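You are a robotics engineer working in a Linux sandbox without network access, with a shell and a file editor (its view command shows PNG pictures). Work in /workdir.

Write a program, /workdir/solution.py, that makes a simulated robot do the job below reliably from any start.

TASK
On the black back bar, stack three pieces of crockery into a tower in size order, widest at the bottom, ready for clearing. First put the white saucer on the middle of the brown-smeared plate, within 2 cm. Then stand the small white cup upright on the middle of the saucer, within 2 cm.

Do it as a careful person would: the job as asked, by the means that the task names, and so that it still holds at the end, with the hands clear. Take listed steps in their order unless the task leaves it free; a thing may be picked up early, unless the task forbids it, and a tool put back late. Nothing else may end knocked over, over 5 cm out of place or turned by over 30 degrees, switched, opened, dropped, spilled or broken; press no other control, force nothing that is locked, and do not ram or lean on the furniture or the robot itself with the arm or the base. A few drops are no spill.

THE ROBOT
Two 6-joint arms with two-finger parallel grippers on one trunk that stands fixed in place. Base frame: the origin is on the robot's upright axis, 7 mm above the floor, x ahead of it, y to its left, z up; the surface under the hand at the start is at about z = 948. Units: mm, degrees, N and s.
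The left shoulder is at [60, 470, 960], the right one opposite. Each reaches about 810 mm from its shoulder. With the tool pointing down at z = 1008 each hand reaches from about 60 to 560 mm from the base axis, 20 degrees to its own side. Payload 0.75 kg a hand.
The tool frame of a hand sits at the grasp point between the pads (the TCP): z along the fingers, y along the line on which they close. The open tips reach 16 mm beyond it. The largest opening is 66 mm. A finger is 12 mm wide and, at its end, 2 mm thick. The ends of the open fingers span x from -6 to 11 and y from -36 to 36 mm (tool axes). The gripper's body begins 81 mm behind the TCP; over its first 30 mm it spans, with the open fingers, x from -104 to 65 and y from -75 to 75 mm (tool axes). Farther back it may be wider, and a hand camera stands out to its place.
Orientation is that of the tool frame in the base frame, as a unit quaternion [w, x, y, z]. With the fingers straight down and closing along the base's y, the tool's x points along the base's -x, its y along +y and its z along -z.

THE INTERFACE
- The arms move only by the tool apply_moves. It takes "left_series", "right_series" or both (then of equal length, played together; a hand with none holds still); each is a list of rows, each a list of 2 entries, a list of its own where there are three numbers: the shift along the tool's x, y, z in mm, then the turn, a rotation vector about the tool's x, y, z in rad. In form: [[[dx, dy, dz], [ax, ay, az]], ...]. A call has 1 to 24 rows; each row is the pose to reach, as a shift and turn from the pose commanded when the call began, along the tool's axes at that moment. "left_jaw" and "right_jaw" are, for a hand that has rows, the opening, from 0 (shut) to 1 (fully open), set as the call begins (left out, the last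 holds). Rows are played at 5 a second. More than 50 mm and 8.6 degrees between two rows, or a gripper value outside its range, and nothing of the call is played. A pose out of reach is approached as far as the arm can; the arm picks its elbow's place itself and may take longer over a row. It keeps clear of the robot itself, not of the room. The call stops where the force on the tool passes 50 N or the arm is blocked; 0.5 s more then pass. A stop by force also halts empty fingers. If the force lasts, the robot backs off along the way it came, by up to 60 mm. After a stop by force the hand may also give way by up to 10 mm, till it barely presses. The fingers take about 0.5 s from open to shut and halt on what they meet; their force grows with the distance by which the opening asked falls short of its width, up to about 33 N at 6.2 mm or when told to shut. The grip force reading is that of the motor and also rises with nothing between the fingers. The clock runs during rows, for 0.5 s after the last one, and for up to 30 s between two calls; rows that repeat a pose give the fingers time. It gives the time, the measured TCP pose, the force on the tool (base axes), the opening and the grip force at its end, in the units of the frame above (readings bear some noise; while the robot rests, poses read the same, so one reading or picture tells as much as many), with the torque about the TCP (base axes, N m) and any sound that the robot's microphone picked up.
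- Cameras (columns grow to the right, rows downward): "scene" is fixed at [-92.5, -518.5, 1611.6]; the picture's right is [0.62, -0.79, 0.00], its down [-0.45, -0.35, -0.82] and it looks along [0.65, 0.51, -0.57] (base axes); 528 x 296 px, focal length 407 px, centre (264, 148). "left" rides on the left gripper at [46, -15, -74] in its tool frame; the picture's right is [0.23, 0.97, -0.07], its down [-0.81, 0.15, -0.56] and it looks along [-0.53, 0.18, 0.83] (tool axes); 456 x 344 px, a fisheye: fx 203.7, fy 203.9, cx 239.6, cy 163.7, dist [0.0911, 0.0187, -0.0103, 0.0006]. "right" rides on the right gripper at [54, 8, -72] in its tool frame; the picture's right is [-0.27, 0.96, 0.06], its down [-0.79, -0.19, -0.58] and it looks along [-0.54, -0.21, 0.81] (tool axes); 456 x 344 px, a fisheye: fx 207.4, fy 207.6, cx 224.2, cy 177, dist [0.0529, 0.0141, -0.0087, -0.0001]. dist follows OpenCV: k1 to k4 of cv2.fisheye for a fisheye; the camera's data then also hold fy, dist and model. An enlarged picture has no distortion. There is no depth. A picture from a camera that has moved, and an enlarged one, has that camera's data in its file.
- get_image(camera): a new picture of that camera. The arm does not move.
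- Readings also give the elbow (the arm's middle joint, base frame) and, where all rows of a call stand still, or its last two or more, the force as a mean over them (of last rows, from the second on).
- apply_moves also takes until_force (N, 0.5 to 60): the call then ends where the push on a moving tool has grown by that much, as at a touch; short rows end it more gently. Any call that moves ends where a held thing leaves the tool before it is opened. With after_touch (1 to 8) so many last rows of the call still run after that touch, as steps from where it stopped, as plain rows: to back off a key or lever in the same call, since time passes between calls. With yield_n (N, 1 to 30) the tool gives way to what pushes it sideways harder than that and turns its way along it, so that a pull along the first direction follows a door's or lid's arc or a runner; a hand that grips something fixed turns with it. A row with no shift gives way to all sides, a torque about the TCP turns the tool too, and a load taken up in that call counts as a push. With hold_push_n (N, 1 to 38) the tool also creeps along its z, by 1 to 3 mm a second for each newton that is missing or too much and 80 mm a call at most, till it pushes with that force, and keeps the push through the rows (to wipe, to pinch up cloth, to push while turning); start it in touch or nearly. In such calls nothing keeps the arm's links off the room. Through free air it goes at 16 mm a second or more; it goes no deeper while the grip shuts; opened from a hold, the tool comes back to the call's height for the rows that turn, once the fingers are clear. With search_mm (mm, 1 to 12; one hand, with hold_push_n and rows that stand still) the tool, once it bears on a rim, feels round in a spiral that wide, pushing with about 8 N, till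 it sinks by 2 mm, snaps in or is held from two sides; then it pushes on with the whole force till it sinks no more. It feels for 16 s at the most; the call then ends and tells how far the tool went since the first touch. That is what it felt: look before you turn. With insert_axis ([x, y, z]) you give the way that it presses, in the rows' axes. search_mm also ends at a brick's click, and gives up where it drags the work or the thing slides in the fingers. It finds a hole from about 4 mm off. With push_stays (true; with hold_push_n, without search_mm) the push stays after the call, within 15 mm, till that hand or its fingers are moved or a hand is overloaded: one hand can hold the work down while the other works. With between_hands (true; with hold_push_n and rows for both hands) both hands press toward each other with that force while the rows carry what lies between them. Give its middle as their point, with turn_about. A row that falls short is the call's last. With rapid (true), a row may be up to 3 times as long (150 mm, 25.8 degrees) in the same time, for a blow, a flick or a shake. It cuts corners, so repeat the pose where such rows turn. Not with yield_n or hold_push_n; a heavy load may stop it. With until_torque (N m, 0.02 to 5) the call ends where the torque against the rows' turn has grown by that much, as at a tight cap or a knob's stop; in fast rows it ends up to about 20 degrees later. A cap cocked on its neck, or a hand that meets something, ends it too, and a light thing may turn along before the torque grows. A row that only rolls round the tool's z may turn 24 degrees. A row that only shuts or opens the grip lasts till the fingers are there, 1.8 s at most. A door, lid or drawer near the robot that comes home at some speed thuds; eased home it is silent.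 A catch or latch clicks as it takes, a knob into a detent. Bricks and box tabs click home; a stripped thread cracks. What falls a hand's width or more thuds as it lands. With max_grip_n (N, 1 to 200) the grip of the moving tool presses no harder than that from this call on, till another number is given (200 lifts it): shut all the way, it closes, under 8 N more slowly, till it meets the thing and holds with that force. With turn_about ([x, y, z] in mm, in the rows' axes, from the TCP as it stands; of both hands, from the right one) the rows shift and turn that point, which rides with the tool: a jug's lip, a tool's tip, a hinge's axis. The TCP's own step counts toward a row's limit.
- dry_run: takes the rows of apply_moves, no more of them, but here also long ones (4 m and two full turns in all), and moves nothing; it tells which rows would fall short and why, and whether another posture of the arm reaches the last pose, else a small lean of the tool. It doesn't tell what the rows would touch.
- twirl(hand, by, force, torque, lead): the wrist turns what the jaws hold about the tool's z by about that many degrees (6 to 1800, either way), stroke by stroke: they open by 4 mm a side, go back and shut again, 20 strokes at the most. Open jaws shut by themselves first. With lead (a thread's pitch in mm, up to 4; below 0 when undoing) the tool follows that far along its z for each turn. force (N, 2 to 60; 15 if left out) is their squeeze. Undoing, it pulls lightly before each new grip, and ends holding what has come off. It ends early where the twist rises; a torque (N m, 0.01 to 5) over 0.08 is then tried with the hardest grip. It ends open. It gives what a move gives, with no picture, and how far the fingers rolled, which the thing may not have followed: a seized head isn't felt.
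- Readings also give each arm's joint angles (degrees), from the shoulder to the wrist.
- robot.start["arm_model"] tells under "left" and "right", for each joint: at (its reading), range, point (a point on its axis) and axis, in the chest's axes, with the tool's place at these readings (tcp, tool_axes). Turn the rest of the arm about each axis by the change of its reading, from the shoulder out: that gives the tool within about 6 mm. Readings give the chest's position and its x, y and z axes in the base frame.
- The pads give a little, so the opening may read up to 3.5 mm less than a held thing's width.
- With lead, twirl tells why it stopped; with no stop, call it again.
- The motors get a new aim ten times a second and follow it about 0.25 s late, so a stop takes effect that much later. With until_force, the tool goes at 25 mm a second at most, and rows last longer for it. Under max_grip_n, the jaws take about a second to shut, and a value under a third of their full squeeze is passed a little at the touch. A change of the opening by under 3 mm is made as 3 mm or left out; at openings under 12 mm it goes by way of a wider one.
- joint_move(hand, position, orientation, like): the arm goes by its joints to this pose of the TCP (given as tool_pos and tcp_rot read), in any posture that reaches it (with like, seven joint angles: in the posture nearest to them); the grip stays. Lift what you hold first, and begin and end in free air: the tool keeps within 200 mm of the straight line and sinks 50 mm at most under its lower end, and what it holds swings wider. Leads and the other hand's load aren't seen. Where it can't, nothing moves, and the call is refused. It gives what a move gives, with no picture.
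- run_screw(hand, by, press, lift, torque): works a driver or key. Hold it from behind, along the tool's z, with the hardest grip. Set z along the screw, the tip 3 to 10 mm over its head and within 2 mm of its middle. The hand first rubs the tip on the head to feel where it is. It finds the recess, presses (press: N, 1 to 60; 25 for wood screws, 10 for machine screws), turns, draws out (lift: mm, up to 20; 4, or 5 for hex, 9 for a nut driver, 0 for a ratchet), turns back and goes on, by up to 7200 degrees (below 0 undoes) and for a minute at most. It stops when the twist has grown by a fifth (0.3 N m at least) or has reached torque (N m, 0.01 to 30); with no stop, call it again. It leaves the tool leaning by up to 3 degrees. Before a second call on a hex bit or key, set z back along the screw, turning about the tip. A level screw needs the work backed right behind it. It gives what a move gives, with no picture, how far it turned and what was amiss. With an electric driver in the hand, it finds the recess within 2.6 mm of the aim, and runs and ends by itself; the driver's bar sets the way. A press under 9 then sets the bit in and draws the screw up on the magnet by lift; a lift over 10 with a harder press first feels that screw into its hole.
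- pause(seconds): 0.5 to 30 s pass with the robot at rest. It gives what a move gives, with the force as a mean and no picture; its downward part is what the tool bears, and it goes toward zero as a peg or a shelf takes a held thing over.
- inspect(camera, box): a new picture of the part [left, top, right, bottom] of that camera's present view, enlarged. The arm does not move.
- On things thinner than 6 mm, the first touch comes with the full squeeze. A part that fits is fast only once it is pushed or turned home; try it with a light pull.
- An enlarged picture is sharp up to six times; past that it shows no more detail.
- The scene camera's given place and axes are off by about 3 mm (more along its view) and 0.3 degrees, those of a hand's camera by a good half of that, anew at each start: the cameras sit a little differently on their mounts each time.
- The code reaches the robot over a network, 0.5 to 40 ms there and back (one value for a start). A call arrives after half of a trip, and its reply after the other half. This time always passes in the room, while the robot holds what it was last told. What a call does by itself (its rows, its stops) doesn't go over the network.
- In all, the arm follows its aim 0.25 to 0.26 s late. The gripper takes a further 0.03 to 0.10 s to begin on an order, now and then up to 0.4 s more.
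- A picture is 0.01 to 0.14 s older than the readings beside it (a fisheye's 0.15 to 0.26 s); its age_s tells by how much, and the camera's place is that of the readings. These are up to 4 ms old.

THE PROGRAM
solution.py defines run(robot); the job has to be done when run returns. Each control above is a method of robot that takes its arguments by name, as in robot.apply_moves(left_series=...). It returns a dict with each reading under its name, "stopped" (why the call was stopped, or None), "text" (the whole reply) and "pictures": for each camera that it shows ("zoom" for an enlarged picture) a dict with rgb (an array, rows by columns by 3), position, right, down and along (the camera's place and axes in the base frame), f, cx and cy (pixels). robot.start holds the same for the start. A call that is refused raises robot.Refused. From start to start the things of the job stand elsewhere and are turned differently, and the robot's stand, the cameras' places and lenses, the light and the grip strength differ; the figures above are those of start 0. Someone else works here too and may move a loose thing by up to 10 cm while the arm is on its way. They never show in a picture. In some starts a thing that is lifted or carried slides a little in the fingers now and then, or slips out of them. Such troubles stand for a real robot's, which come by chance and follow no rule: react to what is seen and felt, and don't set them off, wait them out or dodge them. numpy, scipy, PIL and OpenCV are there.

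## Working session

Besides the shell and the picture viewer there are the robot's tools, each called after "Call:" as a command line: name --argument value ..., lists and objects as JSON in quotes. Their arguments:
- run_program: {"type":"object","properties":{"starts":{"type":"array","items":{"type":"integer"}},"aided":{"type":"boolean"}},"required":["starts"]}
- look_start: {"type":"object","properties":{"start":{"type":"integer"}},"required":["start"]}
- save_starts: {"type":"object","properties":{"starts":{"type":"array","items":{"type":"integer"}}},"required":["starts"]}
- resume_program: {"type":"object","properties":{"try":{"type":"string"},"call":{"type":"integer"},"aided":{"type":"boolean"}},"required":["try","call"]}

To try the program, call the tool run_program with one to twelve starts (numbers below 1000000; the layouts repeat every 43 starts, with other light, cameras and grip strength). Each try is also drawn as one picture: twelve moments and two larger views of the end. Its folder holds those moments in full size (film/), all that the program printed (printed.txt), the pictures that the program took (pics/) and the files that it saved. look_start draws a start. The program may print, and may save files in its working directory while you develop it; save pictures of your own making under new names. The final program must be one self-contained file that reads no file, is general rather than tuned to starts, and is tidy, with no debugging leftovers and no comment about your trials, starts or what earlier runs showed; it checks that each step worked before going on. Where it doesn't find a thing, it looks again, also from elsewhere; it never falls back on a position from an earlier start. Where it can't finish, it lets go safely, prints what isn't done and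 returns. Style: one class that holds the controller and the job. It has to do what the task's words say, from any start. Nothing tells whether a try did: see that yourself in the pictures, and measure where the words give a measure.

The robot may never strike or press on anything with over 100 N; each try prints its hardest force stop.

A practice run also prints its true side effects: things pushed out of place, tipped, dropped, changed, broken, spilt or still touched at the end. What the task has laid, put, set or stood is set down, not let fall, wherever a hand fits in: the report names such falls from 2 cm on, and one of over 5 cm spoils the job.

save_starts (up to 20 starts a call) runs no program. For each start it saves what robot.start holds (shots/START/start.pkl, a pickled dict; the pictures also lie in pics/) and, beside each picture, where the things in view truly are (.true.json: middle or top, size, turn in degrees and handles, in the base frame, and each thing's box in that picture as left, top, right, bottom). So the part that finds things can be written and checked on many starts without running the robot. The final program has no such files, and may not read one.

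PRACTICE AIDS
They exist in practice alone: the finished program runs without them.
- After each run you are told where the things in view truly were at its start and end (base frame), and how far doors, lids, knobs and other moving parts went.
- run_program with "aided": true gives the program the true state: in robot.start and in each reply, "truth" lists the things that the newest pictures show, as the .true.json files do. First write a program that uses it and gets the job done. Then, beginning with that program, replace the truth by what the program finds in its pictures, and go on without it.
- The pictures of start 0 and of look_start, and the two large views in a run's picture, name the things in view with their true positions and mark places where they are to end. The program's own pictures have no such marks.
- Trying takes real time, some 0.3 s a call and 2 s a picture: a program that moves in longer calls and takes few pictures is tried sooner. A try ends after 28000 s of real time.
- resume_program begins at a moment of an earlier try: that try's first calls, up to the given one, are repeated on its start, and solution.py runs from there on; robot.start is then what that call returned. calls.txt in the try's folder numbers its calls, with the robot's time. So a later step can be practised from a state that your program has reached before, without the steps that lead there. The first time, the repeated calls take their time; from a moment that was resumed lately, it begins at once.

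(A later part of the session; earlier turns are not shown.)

Call:
run_program --starts '[21524,21525,21526,21527,21528,21529,21530,21531,21532,21533,21534,21535]'

```text
start 21524: the program ran to its end; ended at 151 s after 127 calls; force stops 0; side effects: none; picture: runs/049_start21524/film.png
truly, at the start (base frame, mm): saucer middle [555.0, 341.0, 855.0], turned 110.0 degrees; used plate top [588.0, 102.0, 856.0], turned 172.0 degrees; espresso cup middle [526.0, -152.0, 874.0], turned -15.0 degrees; used plate middle [588.0, 102.0, 856.0], turned -8.0 degrees; roll drawer middle [436.0, 89.0, 721.0], slid to 0.0 (shut 0.0, open 335.0); sponge middle [699.0, 352.0, 865.0]; sausage roll middle [592.0, 547.0, 869.0], turned -52.0 degrees
truly, at the end (base frame, mm): saucer middle [589.0, 102.0, 862.0], turned 82.0 degrees; used plate top [587.0, 103.0, 856.0], turned 172.0 degrees; espresso cup middle [598.0, 101.0, 887.0], turned -5.0 degrees; chicken pie middle [402.0, 747.0, 873.0], turned 38.0 degrees; pie plate middle [402.0, 747.0, 856.0], turned 38.0 degrees; sausage roll middle [592.0, 547.0, 869.0], turned -52.0 degrees
truly, parts that move: roll drawer slides from 0 (shut) to 335 (open) mm: 0 at the start, 0 to 0 on the way, 0 at the end

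start 21525: the program ran to its end; ended at 144 s after 124 calls; force stops 0; side effects: none; picture: runs/049_start21525/film.png
truly, at the start (base frame, mm): saucer middle [568.0, 222.0, 865.0], turned 128.0 degrees; used plate top [466.0, -32.0, 866.0], turned 99.0 degrees; espresso cup middle [664.0, -266.0, 884.0], turned -3.0 degrees; chicken pie middle [388.0, 766.0, 883.0], turned 3.0 degrees; pie plate middle [388.0, 766.0, 866.0], turned 3.0 degrees; used plate middle [466.0, -32.0, 866.0], turned -81.0 degrees; sausage roll middle [605.0, 641.0, 879.0], turned -34.0 degrees; sausage roll middle [656.0, 717.0, 879.0], turned -34.0 degrees; sausage roll middle [656.0, 775.0, 879.0], turned 3.0 degrees; savoury tray middle [656.0, 717.0, 865.0], turned -34.0 degrees; microwave time dial middle [394.0, 1112.0, 1009.0], turned to -0.0 degrees (shut 0.0, open 330.0); microwave start button middle [403.0, 1091.0, 907.0], slid to -0.0 (shut 0.0, open 2.0)
truly, at the end (base frame, mm): saucer middle [469.0, -33.0, 872.0], turned 101.0 degrees; used plate top [466.0, -31.0, 866.0], turned 99.0 degrees; espresso cup middle [478.0, -29.0, 897.0], turned 24.0 degrees; chicken pie middle [388.0, 766.0, 883.0], turned 3.0 degrees; pie plate middle [388.0, 766.0, 866.0], turned 3.0 degrees
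truly, parts that move: microwave time dial turns from 0 (shut) to 330 (open) degrees: -0 at the start, -0 to -0 on the way, -0 at the end; microwave start button slides from 0 (shut) to 2 (open) mm: -0 at the start, -0 to -0 on the way, -0 at the end; roll drawer slides from 0 (shut) to 336 (open) mm: 0 at the start, 0 to 0 on the way, 0 at the end

start 21526: the program ran to its end; ended at 178 s after 144 calls; force stops 0; side effects: none; picture: runs/049_start21526/film.png
truly, at the start (base frame, mm): saucer middle [510.0, 158.0, 960.0], turned -148.0 degrees; used plate top [680.0, -100.0, 961.0], turned -64.0 degrees; espresso cup middle [495.0, -334.0, 981.0], turned 13.0 degrees; roll drawer middle [540.0, -36.0, 810.0], slid to 0.0 (shut 0.0, open 374.0); used plate middle [680.0, -100.0, 961.0], turned 116.0 degrees
truly, at the end (base frame, mm): saucer middle [681.0, -104.0, 967.0], turned -166.0 degrees; used plate top [680.0, -100.0, 961.0], turned -64.0 degrees; espresso cup middle [689.0, -102.0, 996.0], turned 45.0 degrees; chicken pie middle [597.0, 683.0, 980.0], turned -19.0 degrees; pie plate middle [597.0, 683.0, 961.0], turned -19.0 degrees
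truly, parts that move: roll drawer slides from 0 (shut) to 374 (open) mm: 0 at the start, 0 to 0 on the way, 0 at the end
Looking again: the cup has been moved.

start 21527: the program ran to its end; ended at 159 s after 136 calls; force stops 0; side effects: none; picture: runs/049_start21527/film.png
truly, at the start (base frame, mm): saucer middle [569.0, 237.0, 941.0], turned -117.0 degrees; used plate top [417.0, -137.0, 942.0], turned -61.0 degrees; espresso cup middle [743.0, -214.0, 962.0], turned 20.0 degrees; used plate middle [417.0, -137.0, 942.0], turned 119.0 degrees; chicken pie middle [454.0, 870.0, 961.0], turned 2.0 degrees; pie plate middle [454.0, 870.0, 942.0], turned 2.0 degrees
truly, at the end (base frame, mm): saucer middle [413.0, -136.0, 948.0], turned -148.0 degrees; used plate top [417.0, -136.0, 942.0], turned -61.0 degrees; espresso cup middle [417.0, -128.0, 976.0], turned 43.0 degrees; used plate middle [417.0, -136.0, 942.0], turned 119.0 degrees
truly, parts that move: roll drawer slides from 0 (shut) to 366 (open) mm: 0 at the start, 0 to 0 on the way, 0 at the end

start 21528: the program ran to its end; ended at 144 s after 123 calls; force stops 0; side effects: none; picture: runs/049_start21528/film.png
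truly, at the start (base frame, mm): saucer middle [396.0, 350.0, 961.0], turned -53.0 degrees; used plate top [660.0, 149.0, 961.0], turned -139.0 degrees; espresso cup middle [594.0, -30.0, 982.0], turned -14.0 degrees; roll drawer middle [514.0, 342.0, 811.0], slid to 0.0 (shut 0.0, open 373.0); used plate middle [660.0, 149.0, 962.0], turned 41.0 degrees
truly, at the end (base frame, mm): saucer middle [663.0, 146.0, 968.0], turned -54.0 degrees; used plate top [660.0, 149.0, 961.0], turned -139.0 degrees; espresso cup middle [670.0, 144.0, 996.0], turned -1.0 degrees; roll drawer middle [514.0, 342.0, 811.0], slid to 0.0 (shut 0.0, open 373.0)
truly, parts that move: roll drawer slides from 0 (shut) to 373 (open) mm: 0 at the start, 0 to 0 on the way, 0 at the end

start 21529: the program ran to its end; ended at 148 s after 121 calls; force stops 0; side effects: none; picture: runs/049_start21529/film.png
truly, at the start (base frame, mm): saucer middle [486.0, 115.0, 925.0], turned 103.0 degrees; used plate top [414.0, -207.0, 926.0], turned 95.0 degrees; espresso cup middle [574.0, -301.0, 945.0], turned 12.0 degrees; used plate middle [414.0, -207.0, 926.0], turned -85.0 degrees; sausage roll middle [687.0, 660.0, 940.0], turned 6.0 degrees; chicken pie middle [381.0, 823.0, 944.0], turned 6.0 degrees; pie plate middle [381.0, 823.0, 926.0], turned 6.0 degrees; sausage roll middle [677.0, 752.0, 940.0], turned 6.0 degrees; savoury tray middle [677.0, 752.0, 925.0], turned 6.0 degrees
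truly, at the end (base frame, mm): saucer middle [426.0, -204.0, 932.0], turned 90.0 degrees; used plate top [417.0, -207.0, 926.0], turned 96.0 degrees; espresso cup middle [434.0, -200.0, 959.0], turned 26.0 degrees; used plate middle [417.0, -207.0, 926.0], turned -84.0 degrees; chicken pie middle [381.0, 823.0, 944.0], turned 6.0 degrees; pie plate middle [381.0, 823.0, 926.0], turned 6.0 degrees
truly, parts that move: roll drawer slides from 0 (shut) to 361 (open) mm: 56 at the start, 56 to 56 on the way, 56 at the end

start 21530: the program ran to its end; ended at 138 s after 114 calls; force stops 0; side effects: none; picture: runs/049_start21530/film.png
truly, at the start (base frame, mm): saucer middle [425.0, 126.0, 832.0], turned 16.0 degrees; used plate top [400.0, -54.0, 833.0], turned -24.0 degrees; espresso cup middle [553.0, -151.0, 851.0], turned -7.0 degrees; used plate middle [400.0, -54.0, 833.0], turned 156.0 degrees; roll drawer middle [395.0, -50.0, 701.0], slid to 39.0 (shut 0.0, open 327.0)
truly, at the end (base frame, mm): saucer middle [403.0, -61.0, 838.0], turned 1.0 degrees; used plate top [401.0, -55.0, 833.0], turned -24.0 degrees; espresso cup middle [412.0, -58.0, 863.0], turned 10.0 degrees
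truly, parts that move: roll drawer slides from 0 (shut) to 327 (open) mm: 39 at the start, 39 to 39 on the way, 39 at the end

start 21531: the program ran to its end; ended at 145 s after 119 calls; force stops 0; side effects: none; picture: runs/049_start21531/film.png
truly, at the start (base frame, mm): saucer middle [368.0, 272.0, 925.0], turned -19.0 degrees; used plate top [600.0, 150.0, 926.0], turned -166.0 degrees; espresso cup middle [557.0, -83.0, 945.0], turned 21.0 degrees; used plate middle [600.0, 150.0, 926.0], turned 14.0 degrees; roll drawer middle [481.0, 177.0, 780.0], slid to 0.0 (shut 0.0, open 361.0)
truly, at the end (base frame, mm): saucer middle [605.0, 146.0, 932.0], turned -7.0 degrees; used plate top [599.0, 151.0, 926.0], turned -165.0 degrees; espresso cup middle [612.0, 152.0, 959.0], turned 38.0 degrees
truly, parts that move: roll drawer slides from 0 (shut) to 361 (open) mm: 0 at the start, 0 to 0 on the way, 0 at the end

start 21532: the program ran to its end; ended at 217 s after 171 calls; force stops 0; side effects: none; picture: runs/049_start21532/film.png
truly, at the start (base frame, mm): saucer middle [518.0, 306.0, 872.0], turned 64.0 degrees; used plate top [459.0, -10.0, 872.0], turned 169.0 degrees; espresso cup middle [583.0, -236.0, 891.0], turned -9.0 degrees; chicken pie middle [402.0, 827.0, 890.0], turned 1.0 degrees; pie plate middle [402.0, 827.0, 873.0], turned 1.0 degrees; used plate middle [459.0, -10.0, 873.0], turned -11.0 degrees; sausage roll middle [568.0, 662.0, 886.0], turned -48.0 degrees; sausage roll middle [634.0, 721.0, 886.0], turned -48.0 degrees; savoury tray middle [634.0, 721.0, 872.0], turned -48.0 degrees; sausage roll middle [673.0, 826.0, 886.0], turned 1.0 degrees; roll drawer middle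 [429.0, 170.0, 735.0], slid to 0.0 (shut 0.0, open 340.0)
truly, at the end (base frame, mm): saucer middle [467.0, -12.0, 878.0], turned 27.0 degrees; used plate top [460.0, -11.0, 872.0], turned 169.0 degrees; espresso cup middle [475.0, -10.0, 904.0], turned 18.0 degrees
truly, parts that move: roll drawer slides from 0 (shut) to 340 (open) mm: 0 at the start, 0 to 0 on the way, 0 at the end
Looking again: the saucer slid in the fingers and was put down for a new grip.

start 21533: the program ran to its end; ended at 161 s after 130 calls; force stops 0; side effects: none; picture: runs/049_start21533/film.png
truly, at the start (base frame, mm): saucer middle [409.0, 133.0, 870.0], turned 93.0 degrees; used plate top [356.0, -218.0, 871.0], turned 0.0 degrees; espresso cup middle [488.0, -361.0, 889.0], turned -1.0 degrees; used plate middle [356.0, -218.0, 871.0], turned 180.0 degrees; roll drawer middle [467.0, 40.0, 736.0], slid to 0.0 (shut 0.0, open 336.0)
truly, at the end (base frame, mm): saucer middle [356.0, -228.0, 877.0], turned 73.0 degrees; used plate top [355.0, -220.0, 871.0], turned 0.0 degrees; espresso cup middle [364.0, -228.0, 902.0], turned 23.0 degrees; used plate middle [355.0, -220.0, 871.0], turned 180.0 degrees; chicken pie middle [490.0, 689.0, 888.0], turned -3.0 degrees; pie plate middle [490.0, 689.0, 871.0], turned -3.0 degrees
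truly, parts that move: roll drawer slides from 0 (shut) to 336 (open) mm: 0 at the start, 0 to 0 on the way, 0 at the end
Looking again: the cup has been moved.

start 21534: the program ran to its end; ended at 138 s after 115 calls; force stops 0; side effects: none; picture: runs/049_start21534/film.png
truly, at the start (base frame, mm): saucer middle [474.0, -2.0, 851.0], turned 100.0 degrees; used plate top [399.0, -172.0, 852.0], turned 111.0 degrees; espresso cup middle [628.0, -198.0, 870.0], turned 13.0 degrees; used plate middle [399.0, -172.0, 852.0], turned -69.0 degrees; roll drawer middle [458.0, 148.0, 718.0], slid to 0.0 (shut 0.0, open 334.0)
truly, at the end (base frame, mm): saucer middle [401.0, -185.0, 858.0], turned 98.0 degrees; used plate top [399.0, -174.0, 852.0], turned 111.0 degrees; espresso cup middle [408.0, -182.0, 883.0], turned 25.0 degrees; chicken pie middle [432.0, 792.0, 869.0], turned 1.0 degrees
truly, parts that move: roll drawer slides from 0 (shut) to 334 (open) mm: 0 at the start, 0 to 0 on the way, 0 at the end

start 21535: the program ran to its end; ended at 141 s after 116 calls; force stops 0; side effects: none; picture: runs/049_start21535/film.png
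truly, at the start (base frame, mm): saucer middle [440.0, 263.0, 865.0], turned -35.0 degrees; used plate top [386.0, 80.0, 866.0], turned -107.0 degrees; espresso cup middle [553.0, -258.0, 884.0], turned -22.0 degrees; used plate middle [386.0, 80.0, 866.0], turned 73.0 degrees; roll drawer middle [475.0, 104.0, 731.0], slid to 0.0 (shut 0.0, open 334.0)
truly, at the end (base frame, mm): saucer middle [392.0, 78.0, 871.0], turned -52.0 degrees; used plate top [386.0, 81.0, 866.0], turned -107.0 degrees; espresso cup middle [401.0, 81.0, 897.0], turned 19.0 degrees; chicken pie middle [512.0, 757.0, 883.0], turned -55.0 degrees
truly, parts that move: roll drawer slides from 0 (shut) to 334 (open) mm: 0 at the start, 0 to 0 on the way, 0 at the end
```

Call:
run_program --starts '[21536,21537,21538,21539,21540,21541,21542,25805,25807,25813,25818,25821]'

```text
start 21536: the program ran to its end; ended at 151 s after 127 calls; force stops 0; side effects: none; picture: runs/050_start21536/film.png
truly, at the start (base frame, mm): saucer middle [400.0, 455.0, 859.0], turned -7.0 degrees; used plate top [400.0, 156.0, 859.0], turned 83.0 degrees; espresso cup middle [554.0, 8.0, 877.0], turned 16.0 degrees; used plate middle [400.0, 156.0, 859.0], turned -97.0 degrees
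truly, at the end (base frame, mm): saucer middle [404.0, 154.0, 865.0], turned -10.0 degrees; used plate top [401.0, 152.0, 859.0], turned 84.0 degrees; espresso cup middle [411.0, 159.0, 890.0], turned 35.0 degrees; used plate middle [401.0, 152.0, 859.0], turned -96.0 degrees; sponge middle [631.0, 468.0, 868.0]
truly, parts that move: roll drawer slides from 0 (shut) to 331 (open) mm: 0 at the start, 0 to 0 on the way, 0 at the end

start 21537: the program ran to its end; ended at 143 s after 123 calls; force stops 0; side effects: none; picture: runs/050_start21537/film.png
truly, at the start (base frame, mm): saucer middle [478.0, 246.0, 837.0], turned -99.0 degrees; used plate top [413.0, 3.0, 837.0], turned -129.0 degrees; espresso cup middle [654.0, -73.0, 855.0], turned -3.0 degrees; used plate middle [413.0, 3.0, 837.0], turned 51.0 degrees; roll drawer middle [412.0, 143.0, 706.0], slid to 0.0 (shut 0.0, open 326.0); sponge middle [731.0, 326.0, 846.0]
truly, at the end (base frame, mm): saucer middle [417.0, 0.0, 843.0], turned -123.0 degrees; used plate top [413.0, 4.0, 837.0], turned -130.0 degrees; espresso cup middle [419.0, 7.0, 868.0], turned 21.0 degrees; chicken pie middle [376.0, 783.0, 854.0], turned -10.0 degrees; pie plate middle [376.0, 783.0, 837.0], turned -10.0 degrees
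truly, parts that move: roll drawer slides from 0 (shut) to 326 (open) mm: 0 at the start, 0 to 0 on the way, 0 at the end

start 21538: the program ran to its end; ended at 174 s after 137 calls; force stops 0; side effects: none; picture: runs/050_start21538/film.png
truly, at the start (base frame, mm): saucer middle [547.0, 169.0, 920.0], turned -88.0 degrees; used plate top [381.0, -15.0, 921.0], turned -99.0 degrees; espresso cup middle [670.0, -75.0, 940.0], turned 1.0 degrees; used plate middle [381.0, -15.0, 921.0], turned 81.0 degrees; chicken pie middle [388.0, 1003.0, 939.0], turned 5.0 degrees; pie plate middle [388.0, 1003.0, 921.0], turned 5.0 degrees; sausage roll middle [689.0, 831.0, 935.0], turned 5.0 degrees; sausage roll middle [682.0, 923.0, 935.0], turned 5.0 degrees
truly, at the end (base frame, mm): saucer middle [382.0, -15.0, 927.0], turned -108.0 degrees; used plate top [382.0, -16.0, 921.0], turned -99.0 degrees; espresso cup middle [390.0, -11.0, 954.0], turned 23.0 degrees; roll drawer middle [455.0, 309.0, 775.0], slid to 0.0 (shut 0.0, open 361.0)
truly, parts that move: roll drawer slides from 0 (shut) to 361 (open) mm: 0 at the start, 0 to 0 on the way, 0 at the end
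Looking again: the saucer is not where it was.

start 21539: the program ran to its end; ended at 153 s after 124 calls; force stops 0; side effects: none; picture: runs/050_start21539/film.png
truly, at the start (base frame, mm): saucer middle [577.0, 158.0, 867.0], turned 4.0 degrees; used plate top [590.0, -72.0, 868.0], turned 32.0 degrees; espresso cup middle [624.0, -309.0, 886.0], turned -15.0 degrees; chicken pie middle [526.0, 589.0, 885.0], turned -44.0 degrees; pie plate middle [526.0, 589.0, 868.0], turned -44.0 degrees; used plate middle [590.0, -72.0, 868.0], turned -148.0 degrees; microwave time dial middle [598.0, 930.0, 1011.0], turned to -0.0 degrees (shut 0.0, open 330.0); roll drawer middle [480.0, -58.0, 732.0], slid to 0.0 (shut 0.0, open 336.0); card drawer middle [583.0, 891.0, 732.0], slid to 0.0 (shut 0.0, open 336.0)
truly, at the end (base frame, mm): saucer middle [593.0, -76.0, 874.0], turned -6.0 degrees; used plate top [589.0, -71.0, 868.0], turned 32.0 degrees; espresso cup middle [603.0, -73.0, 899.0], turned 9.0 degrees; chicken pie middle [526.0, 589.0, 885.0], turned -44.0 degrees; pie plate middle [526.0, 589.0, 868.0], turned -44.0 degrees
truly, parts that move: microwave time dial turns from 0 (shut) to 330 (open) degrees: -0 at the start, -0 to -0 on the way, -0 at the end; roll drawer slides from 0 (shut) to 336 (open) mm: 0 at the start, 0 to 0 on the way, 0 at the end; card drawer slides from 0 (shut) to 336 (open) mm: 0 at the start, 0 to 0 on the way, 0 at the end
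Looking again: the cup has been moved.

start 21540: the program ran to its end; ended at 318 s after 228 calls; force stops 0; side effects: none; picture: runs/050_start21540/film.png
truly, at the start (base frame, mm): saucer middle [490.0, 157.0, 854.0], turned 170.0 degrees; used plate top [342.0, -119.0, 855.0], turned -28.0 degrees; espresso cup middle [412.0, -322.0, 873.0], turned -1.0 degrees; used plate middle [342.0, -119.0, 855.0], turned 152.0 degrees; roll drawer middle [417.0, 70.0, 722.0], slid to 0.0 (shut 0.0, open 330.0)
truly, at the end (base frame, mm): saucer middle [346.0, -128.0, 861.0], turned 140.0 degrees; used plate top [342.0, -119.0, 855.0], turned -28.0 degrees; espresso cup middle [355.0, -126.0, 886.0], turned 16.0 degrees
truly, parts that move: roll drawer slides from 0 (shut) to 330 (open) mm: 0 at the start, 0 to 0 on the way, 0 at the end
Looking again: the cup has been moved.

start 21541: the program ran to its end; ended at 156 s after 129 calls; force stops 0; side effects: none; picture: runs/050_start21541/film.png
truly, at the start (base frame, mm): saucer middle [580.0, 253.0, 871.0], turned 90.0 degrees; used plate top [425.0, -5.0, 872.0], turned 136.0 degrees; espresso cup middle [727.0, -216.0, 890.0], turned 22.0 degrees; chicken pie middle [352.0, 755.0, 889.0], turned -22.0 degrees; pie plate middle [352.0, 755.0, 872.0], turned -22.0 degrees; used plate middle [425.0, -5.0, 872.0], turned -44.0 degrees; sausage roll middle [575.0, 646.0, 885.0], turned -8.0 degrees; sausage roll middle [587.0, 730.0, 885.0], turned -8.0 degrees; savoury tray middle [575.0, 646.0, 871.0], turned -8.0 degrees; sausage roll middle [564.0, 562.0, 885.0], turned -8.0 degrees; microwave time dial middle [327.0, 1100.0, 1017.0], turned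 to -0.0 degrees (shut 0.0, open 330.0); microwave start button middle [338.0, 1080.0, 913.0], slid to -0.0 (shut 0.0, open 2.0); roll drawer middle [427.0, 99.0, 735.0], slid to 0.0 (shut 0.0, open 340.0); microwave stop button middle [334.0, 1122.0, 913.0], slid to -0.0 (shut 0.0, open 2.0)
truly, at the end (base frame, mm): saucer middle [431.0, -13.0, 878.0], turned 57.0 degrees; used plate top [424.0, -3.0, 872.0], turned 137.0 degrees; espresso cup middle [438.0, -7.0, 904.0], turned 52.0 degrees
truly, parts that move: microwave time dial turns from 0 (shut) to 330 (open) degrees: -0 at the start, -0 to -0 on the way, -0 at the end; microwave start button slides from 0 (shut) to 2 (open) mm: -0 at the start, -0 to -0 on the way, -0 at the end; roll drawer slides from 0 (shut) to 340 (open) mm: 0 at the start, 0 to 0 on the way, 0 at the end; microwave stop button slides from 0 (shut) to 2 (open) mm: -0 at the start, -0 to -0 on the way, -0 at the end

start 21542: the program ran to its end; ended at 139 s after 114 calls; force stops 0; side effects: none; picture: runs/050_start21542/film.png
truly, at the start (base frame, mm): saucer middle [571.0, 127.0, 836.0], turned 41.0 degrees; used plate top [610.0, -117.0, 837.0], turned 7.0 degrees; espresso cup middle [587.0, -256.0, 855.0], turned -9.0 degrees; chicken pie middle [406.0, 585.0, 854.0], turned -3.0 degrees; pie plate middle [406.0, 585.0, 837.0], turned -3.0 degrees; microwave time dial middle [441.0, 929.0, 977.0], turned to -0.0 degrees (shut 0.0, open 330.0); microwave start button middle [449.0, 908.0, 877.0], slid to -0.0 (shut 0.0, open 2.0); microwave stop button middle [451.0, 949.0, 877.0], slid to -0.0 (shut 0.0, open 2.0); sausage roll middle [713.0, 564.0, 850.0], turned 1.0 degrees; used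 plate middle [610.0, -117.0, 837.0], turned -173.0 degrees; sausage roll middle [714.0, 481.0, 850.0], turned 1.0 degrees
truly, at the end (base frame, mm): saucer middle [612.0, -111.0, 843.0], turned 13.0 degrees; used plate top [609.0, -117.0, 837.0], turned 7.0 degrees; espresso cup middle [622.0, -109.0, 868.0], turned 3.0 degrees
truly, parts that move: microwave time dial turns from 0 (shut) to 330 (open) degrees: -0 at the start, -0 to -0 on the way, -0 at the end; microwave start button slides from 0 (shut) to 2 (open) mm: -0 at the start, -0 to -0 on the way, -0 at the end; microwave stop button slides from 0 (shut) to 2 (open) mm: -0 at the start, -0 to -0 on the way, -0 at the end

start 25805: the program ran to its end; ended at 143 s after 123 calls; force stops 0; side effects: none; picture: runs/050_start25805/film.png
truly, at the start (base frame, mm): saucer middle [638.0, 564.0, 963.0], turned 77.0 degrees; used plate top [602.0, 289.0, 964.0], turned 72.0 degrees; espresso cup middle [706.0, 123.0, 984.0], turned -13.0 degrees
truly, at the end (base frame, mm): saucer middle [608.0, 287.0, 970.0], turned 55.0 degrees; used plate top [602.0, 289.0, 964.0], turned 72.0 degrees; espresso cup middle [617.0, 287.0, 999.0], turned 2.0 degrees; roll drawer middle [455.0, 575.0, 812.0], slid to 63.3 (shut 0.0, open 376.0); used plate middle [602.0, 289.0, 964.0], turned -108.0 degrees
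truly, parts that move: roll drawer slides from 0 (shut) to 376 (open) mm: 63.3 at the start, 63.3 to 63.3 on the way, 63.3 at the end

start 25807: the program ran to its end; ended at 142 s after 124 calls; force stops 0; side effects: none; picture: runs/050_start25807/film.png
truly, at the start (base frame, mm): saucer middle [421.0, 137.0, 926.0], turned 24.0 degrees; used plate top [523.0, -139.0, 927.0], turned 55.0 degrees; espresso cup middle [712.0, -130.0, 947.0], turned 6.0 degrees; used plate middle [523.0, -139.0, 927.0], turned -125.0 degrees; roll drawer middle [437.0, 237.0, 781.0], slid to 61.1 (shut 0.0, open 362.0)
truly, at the end (base frame, mm): saucer middle [522.0, -133.0, 933.0], turned -9.0 degrees; used plate top [521.0, -140.0, 927.0], turned 55.0 degrees; espresso cup middle [532.0, -126.0, 961.0], turned 13.0 degrees; roll drawer middle [437.0, 237.0, 781.0], slid to 61.1 (shut 0.0, open 362.0)
truly, parts that move: roll drawer slides from 0 (shut) to 362 (open) mm: 61.1 at the start, 61.1 to 61.1 on the way, 61.1 at the end

start 25813: the program ran to its end; ended at 149 s after 121 calls; force stops 0; side effects: none; picture: runs/050_start25813/film.png
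truly, at the start (base frame, mm): saucer middle [292.0, 129.0, 853.0], turned -130.0 degrees; used plate top [324.0, -109.0, 854.0], turned -8.0 degrees; espresso cup middle [497.0, -187.0, 872.0], turned 17.0 degrees; used plate middle [324.0, -109.0, 854.0], turned 172.0 degrees; roll drawer middle [375.0, 55.0, 720.0], slid to 0.0 (shut 0.0, open 331.0); sponge middle [649.0, 143.0, 862.0]
truly, at the end (base frame, mm): saucer middle [323.0, -114.0, 859.0], turned -139.0 degrees; used plate top [323.0, -109.0, 854.0], turned -8.0 degrees; espresso cup middle [329.0, -108.0, 884.0], turned 36.0 degrees; chicken pie middle [378.0, 690.0, 870.0], turned -5.0 degrees; pie plate middle [378.0, 690.0, 854.0], turned -5.0 degrees
truly, parts that move: roll drawer slides from 0 (shut) to 331 (open) mm: 0 at the start, 0 to 0 on the way, 0 at the end

start 25818: the program ran to its end; ended at 159 s after 128 calls; force stops 0; side effects: none; picture: runs/050_start25818/film.png
truly, at the start (base frame, mm): saucer middle [603.0, 350.0, 984.0], turned 101.0 degrees; used plate top [489.0, 98.0, 985.0], turned 166.0 degrees; espresso cup middle [615.0, -133.0, 1005.0], turned -11.0 degrees
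truly, at the end (base frame, mm): saucer middle [491.0, 90.0, 991.0], turned 72.0 degrees; used plate top [498.0, 93.0, 985.0], turned 167.0 degrees; espresso cup middle [497.0, 90.0, 1020.0], turned -3.0 degrees
truly, parts that move: roll drawer slides from 0 (shut) to 379 (open) mm: 0 at the start, 0 to 0 on the way, 0 at the end
Looking again: the saucer has been moved.

start 25821: the program ran to its end; ended at 141 s after 121 calls; force stops 0; side effects: none; picture: runs/050_start25821/film.png
truly, at the start (base frame, mm): saucer middle [520.0, -146.0, 965.0], turned -76.0 degrees; used plate top [610.0, -434.0, 966.0], turned 43.0 degrees; espresso cup middle [781.0, -624.0, 986.0], turned -5.0 degrees; chicken pie middle [583.0, 440.0, 985.0], turned -6.0 degrees; pie plate middle [583.0, 440.0, 966.0], turned -6.0 degrees; used plate middle [610.0, -434.0, 966.0], turned -137.0 degrees; roll drawer middle [515.0, -282.0, 815.0], slid to 0.0 (shut 0.0, open 375.0)
truly, at the end (base frame, mm): saucer middle [615.0, -432.0, 972.0], turned -111.0 degrees; used plate top [610.0, -434.0, 966.0], turned 43.0 degrees; espresso cup middle [625.0, -435.0, 1001.0], turned 9.0 degrees; chicken pie middle [583.0, 440.0, 985.0], turned -6.0 degrees; pie plate middle [583.0, 440.0, 966.0], turned -6.0 degrees; used plate middle [610.0, -434.0, 966.0], turned -137.0 degrees; roll drawer middle [515.0, -282.0, 815.0], slid to 0.0 (shut 0.0, open 375.0)
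truly, parts that move: roll drawer slides from 0 (shut) to 375 (open) mm: 0 at the start, 0 to 0 on the way, 0 at the end
```

View /workdir/runs/050_start21540/film.png

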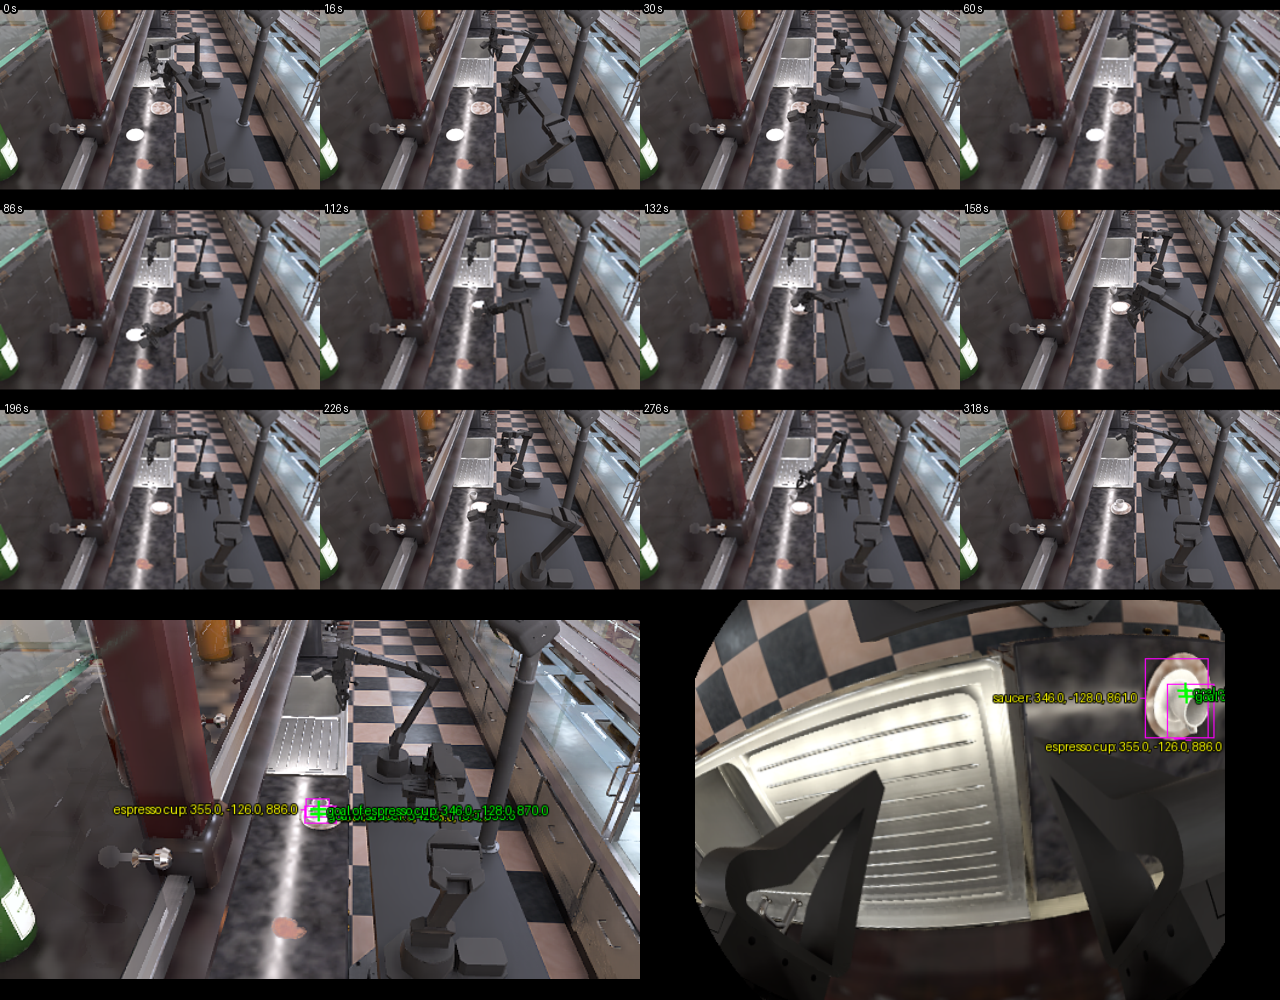

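```bash
cd /workdir && cmp solution.py runs/050_start25821/solution.py && cmp solution.py runs/047_start21500/solution.py && echo same; grep -nE "truth|open\(|pickle|^class |^def run|print\(" solution.py; grep -n "#" solution.py | cut -c1-150; cat runs/04[789]_*/printed.txt runs/050_*/printed.txt | sort | uniq -c
```

```text
same
382:class Setback(Exception):
386:class CrockeryStacker:
1290:                print(f"Looking again: {setback}.")
1295:            print(f"Not done: the {kind} is not seen on the middle of the {'plate' if kind == 'saucer' else 'saucer'}.")
1298:def run(robot):
13:# Outer profiles (radius, height) of the set of crockery at scale 1; the scale is measured.
20:WELL = 7.0  # the height of the flat middle of a dish
21:# How a piece rests off the middle of the one below it: (offset, height of its foot, outward lean in degrees).
27:# The middle line (radius, height) of the cup's handle.
263:    # Glare is clipped to pure white, so beside it the camera's colour cast would pass for a smear or a band.
329:    # What is left when thin bright things are wiped out is the bar behind them, with its glare.
346:BAR_HEIGHT = 938.0  # above the floor, at scale 1; only a first guess
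348:WORK_AREA = (550.0, 0.0), 750.0  # its middle, and how far from that pieces are sought
349:SEAT = {"saucer": 7.0, "cup": 14.0}  # how high a stacked piece's foot is above the bar, at scale 1
350:LONGEST_SPAN = 600.0  # shoulder to wrist
351:NEAREST_WRIST = 165.0  # from the waist's axis
354:CUP_GRIP = 39.0  # above the cup's foot, at scale 1
355:CUP_TILTS = 50, 55, 60, 66, 72  # a flat hand reaches farther, but its camera hangs lower
356:# The open fingers pass round the cup's narrower lower half, then rise to its straight upper half:
357:# how far the TCP is ahead of the cup's middle, and its usual and greatest height at scale 1.
359:LOW_GAP = {"saucer": 19.0, "cup": 28.0}  # under a load over the bare bar
360:HIGH_GAP = {"saucer": 30.0, "cup": 46.0}  # the same near the plate
361:# Where a hand's camera sees most of the plate past the load: beyond its middle, and toward the other hand.
365:# Corners of a shut finger, in tool axes.
368:# Balls of 12 mm radius that outline the hand, in tool axes.
373:# How far a piece may be from where it is expected: sideways mm, height mm, lean degrees, scale.
398:        self.adrift = set(HANDS)  # hands whose commanded pose is known only roughly
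410:    # ---- arm model
506:    # ---- motion
654:    # ---- seeing
814:            # A cup is tall enough to show against bright things behind the bar.
839:    # ---- poses of the job
912:    # ---- planning
942:            # The fingertips still hold a cup that stands a little beyond the TCP's reach.
1013:    # ---- steps of the job
1089:        # The tip skims just above the bar; where its pad catches, it is drawn back and raised.
1216:        # The hand's readings and the scene camera disagree by about as much at the other pieces as at this one.
1222:        # An almost straight arm reads its own friction as a great force, so it bends as it lifts.
      8 Looking again: the cup has been moved.
      1 Looking again: the saucer has been moved.
      1 Looking again: the saucer is not where it was.
      1 Looking again: the saucer slid in the fingers and was put down for a new grip.
```

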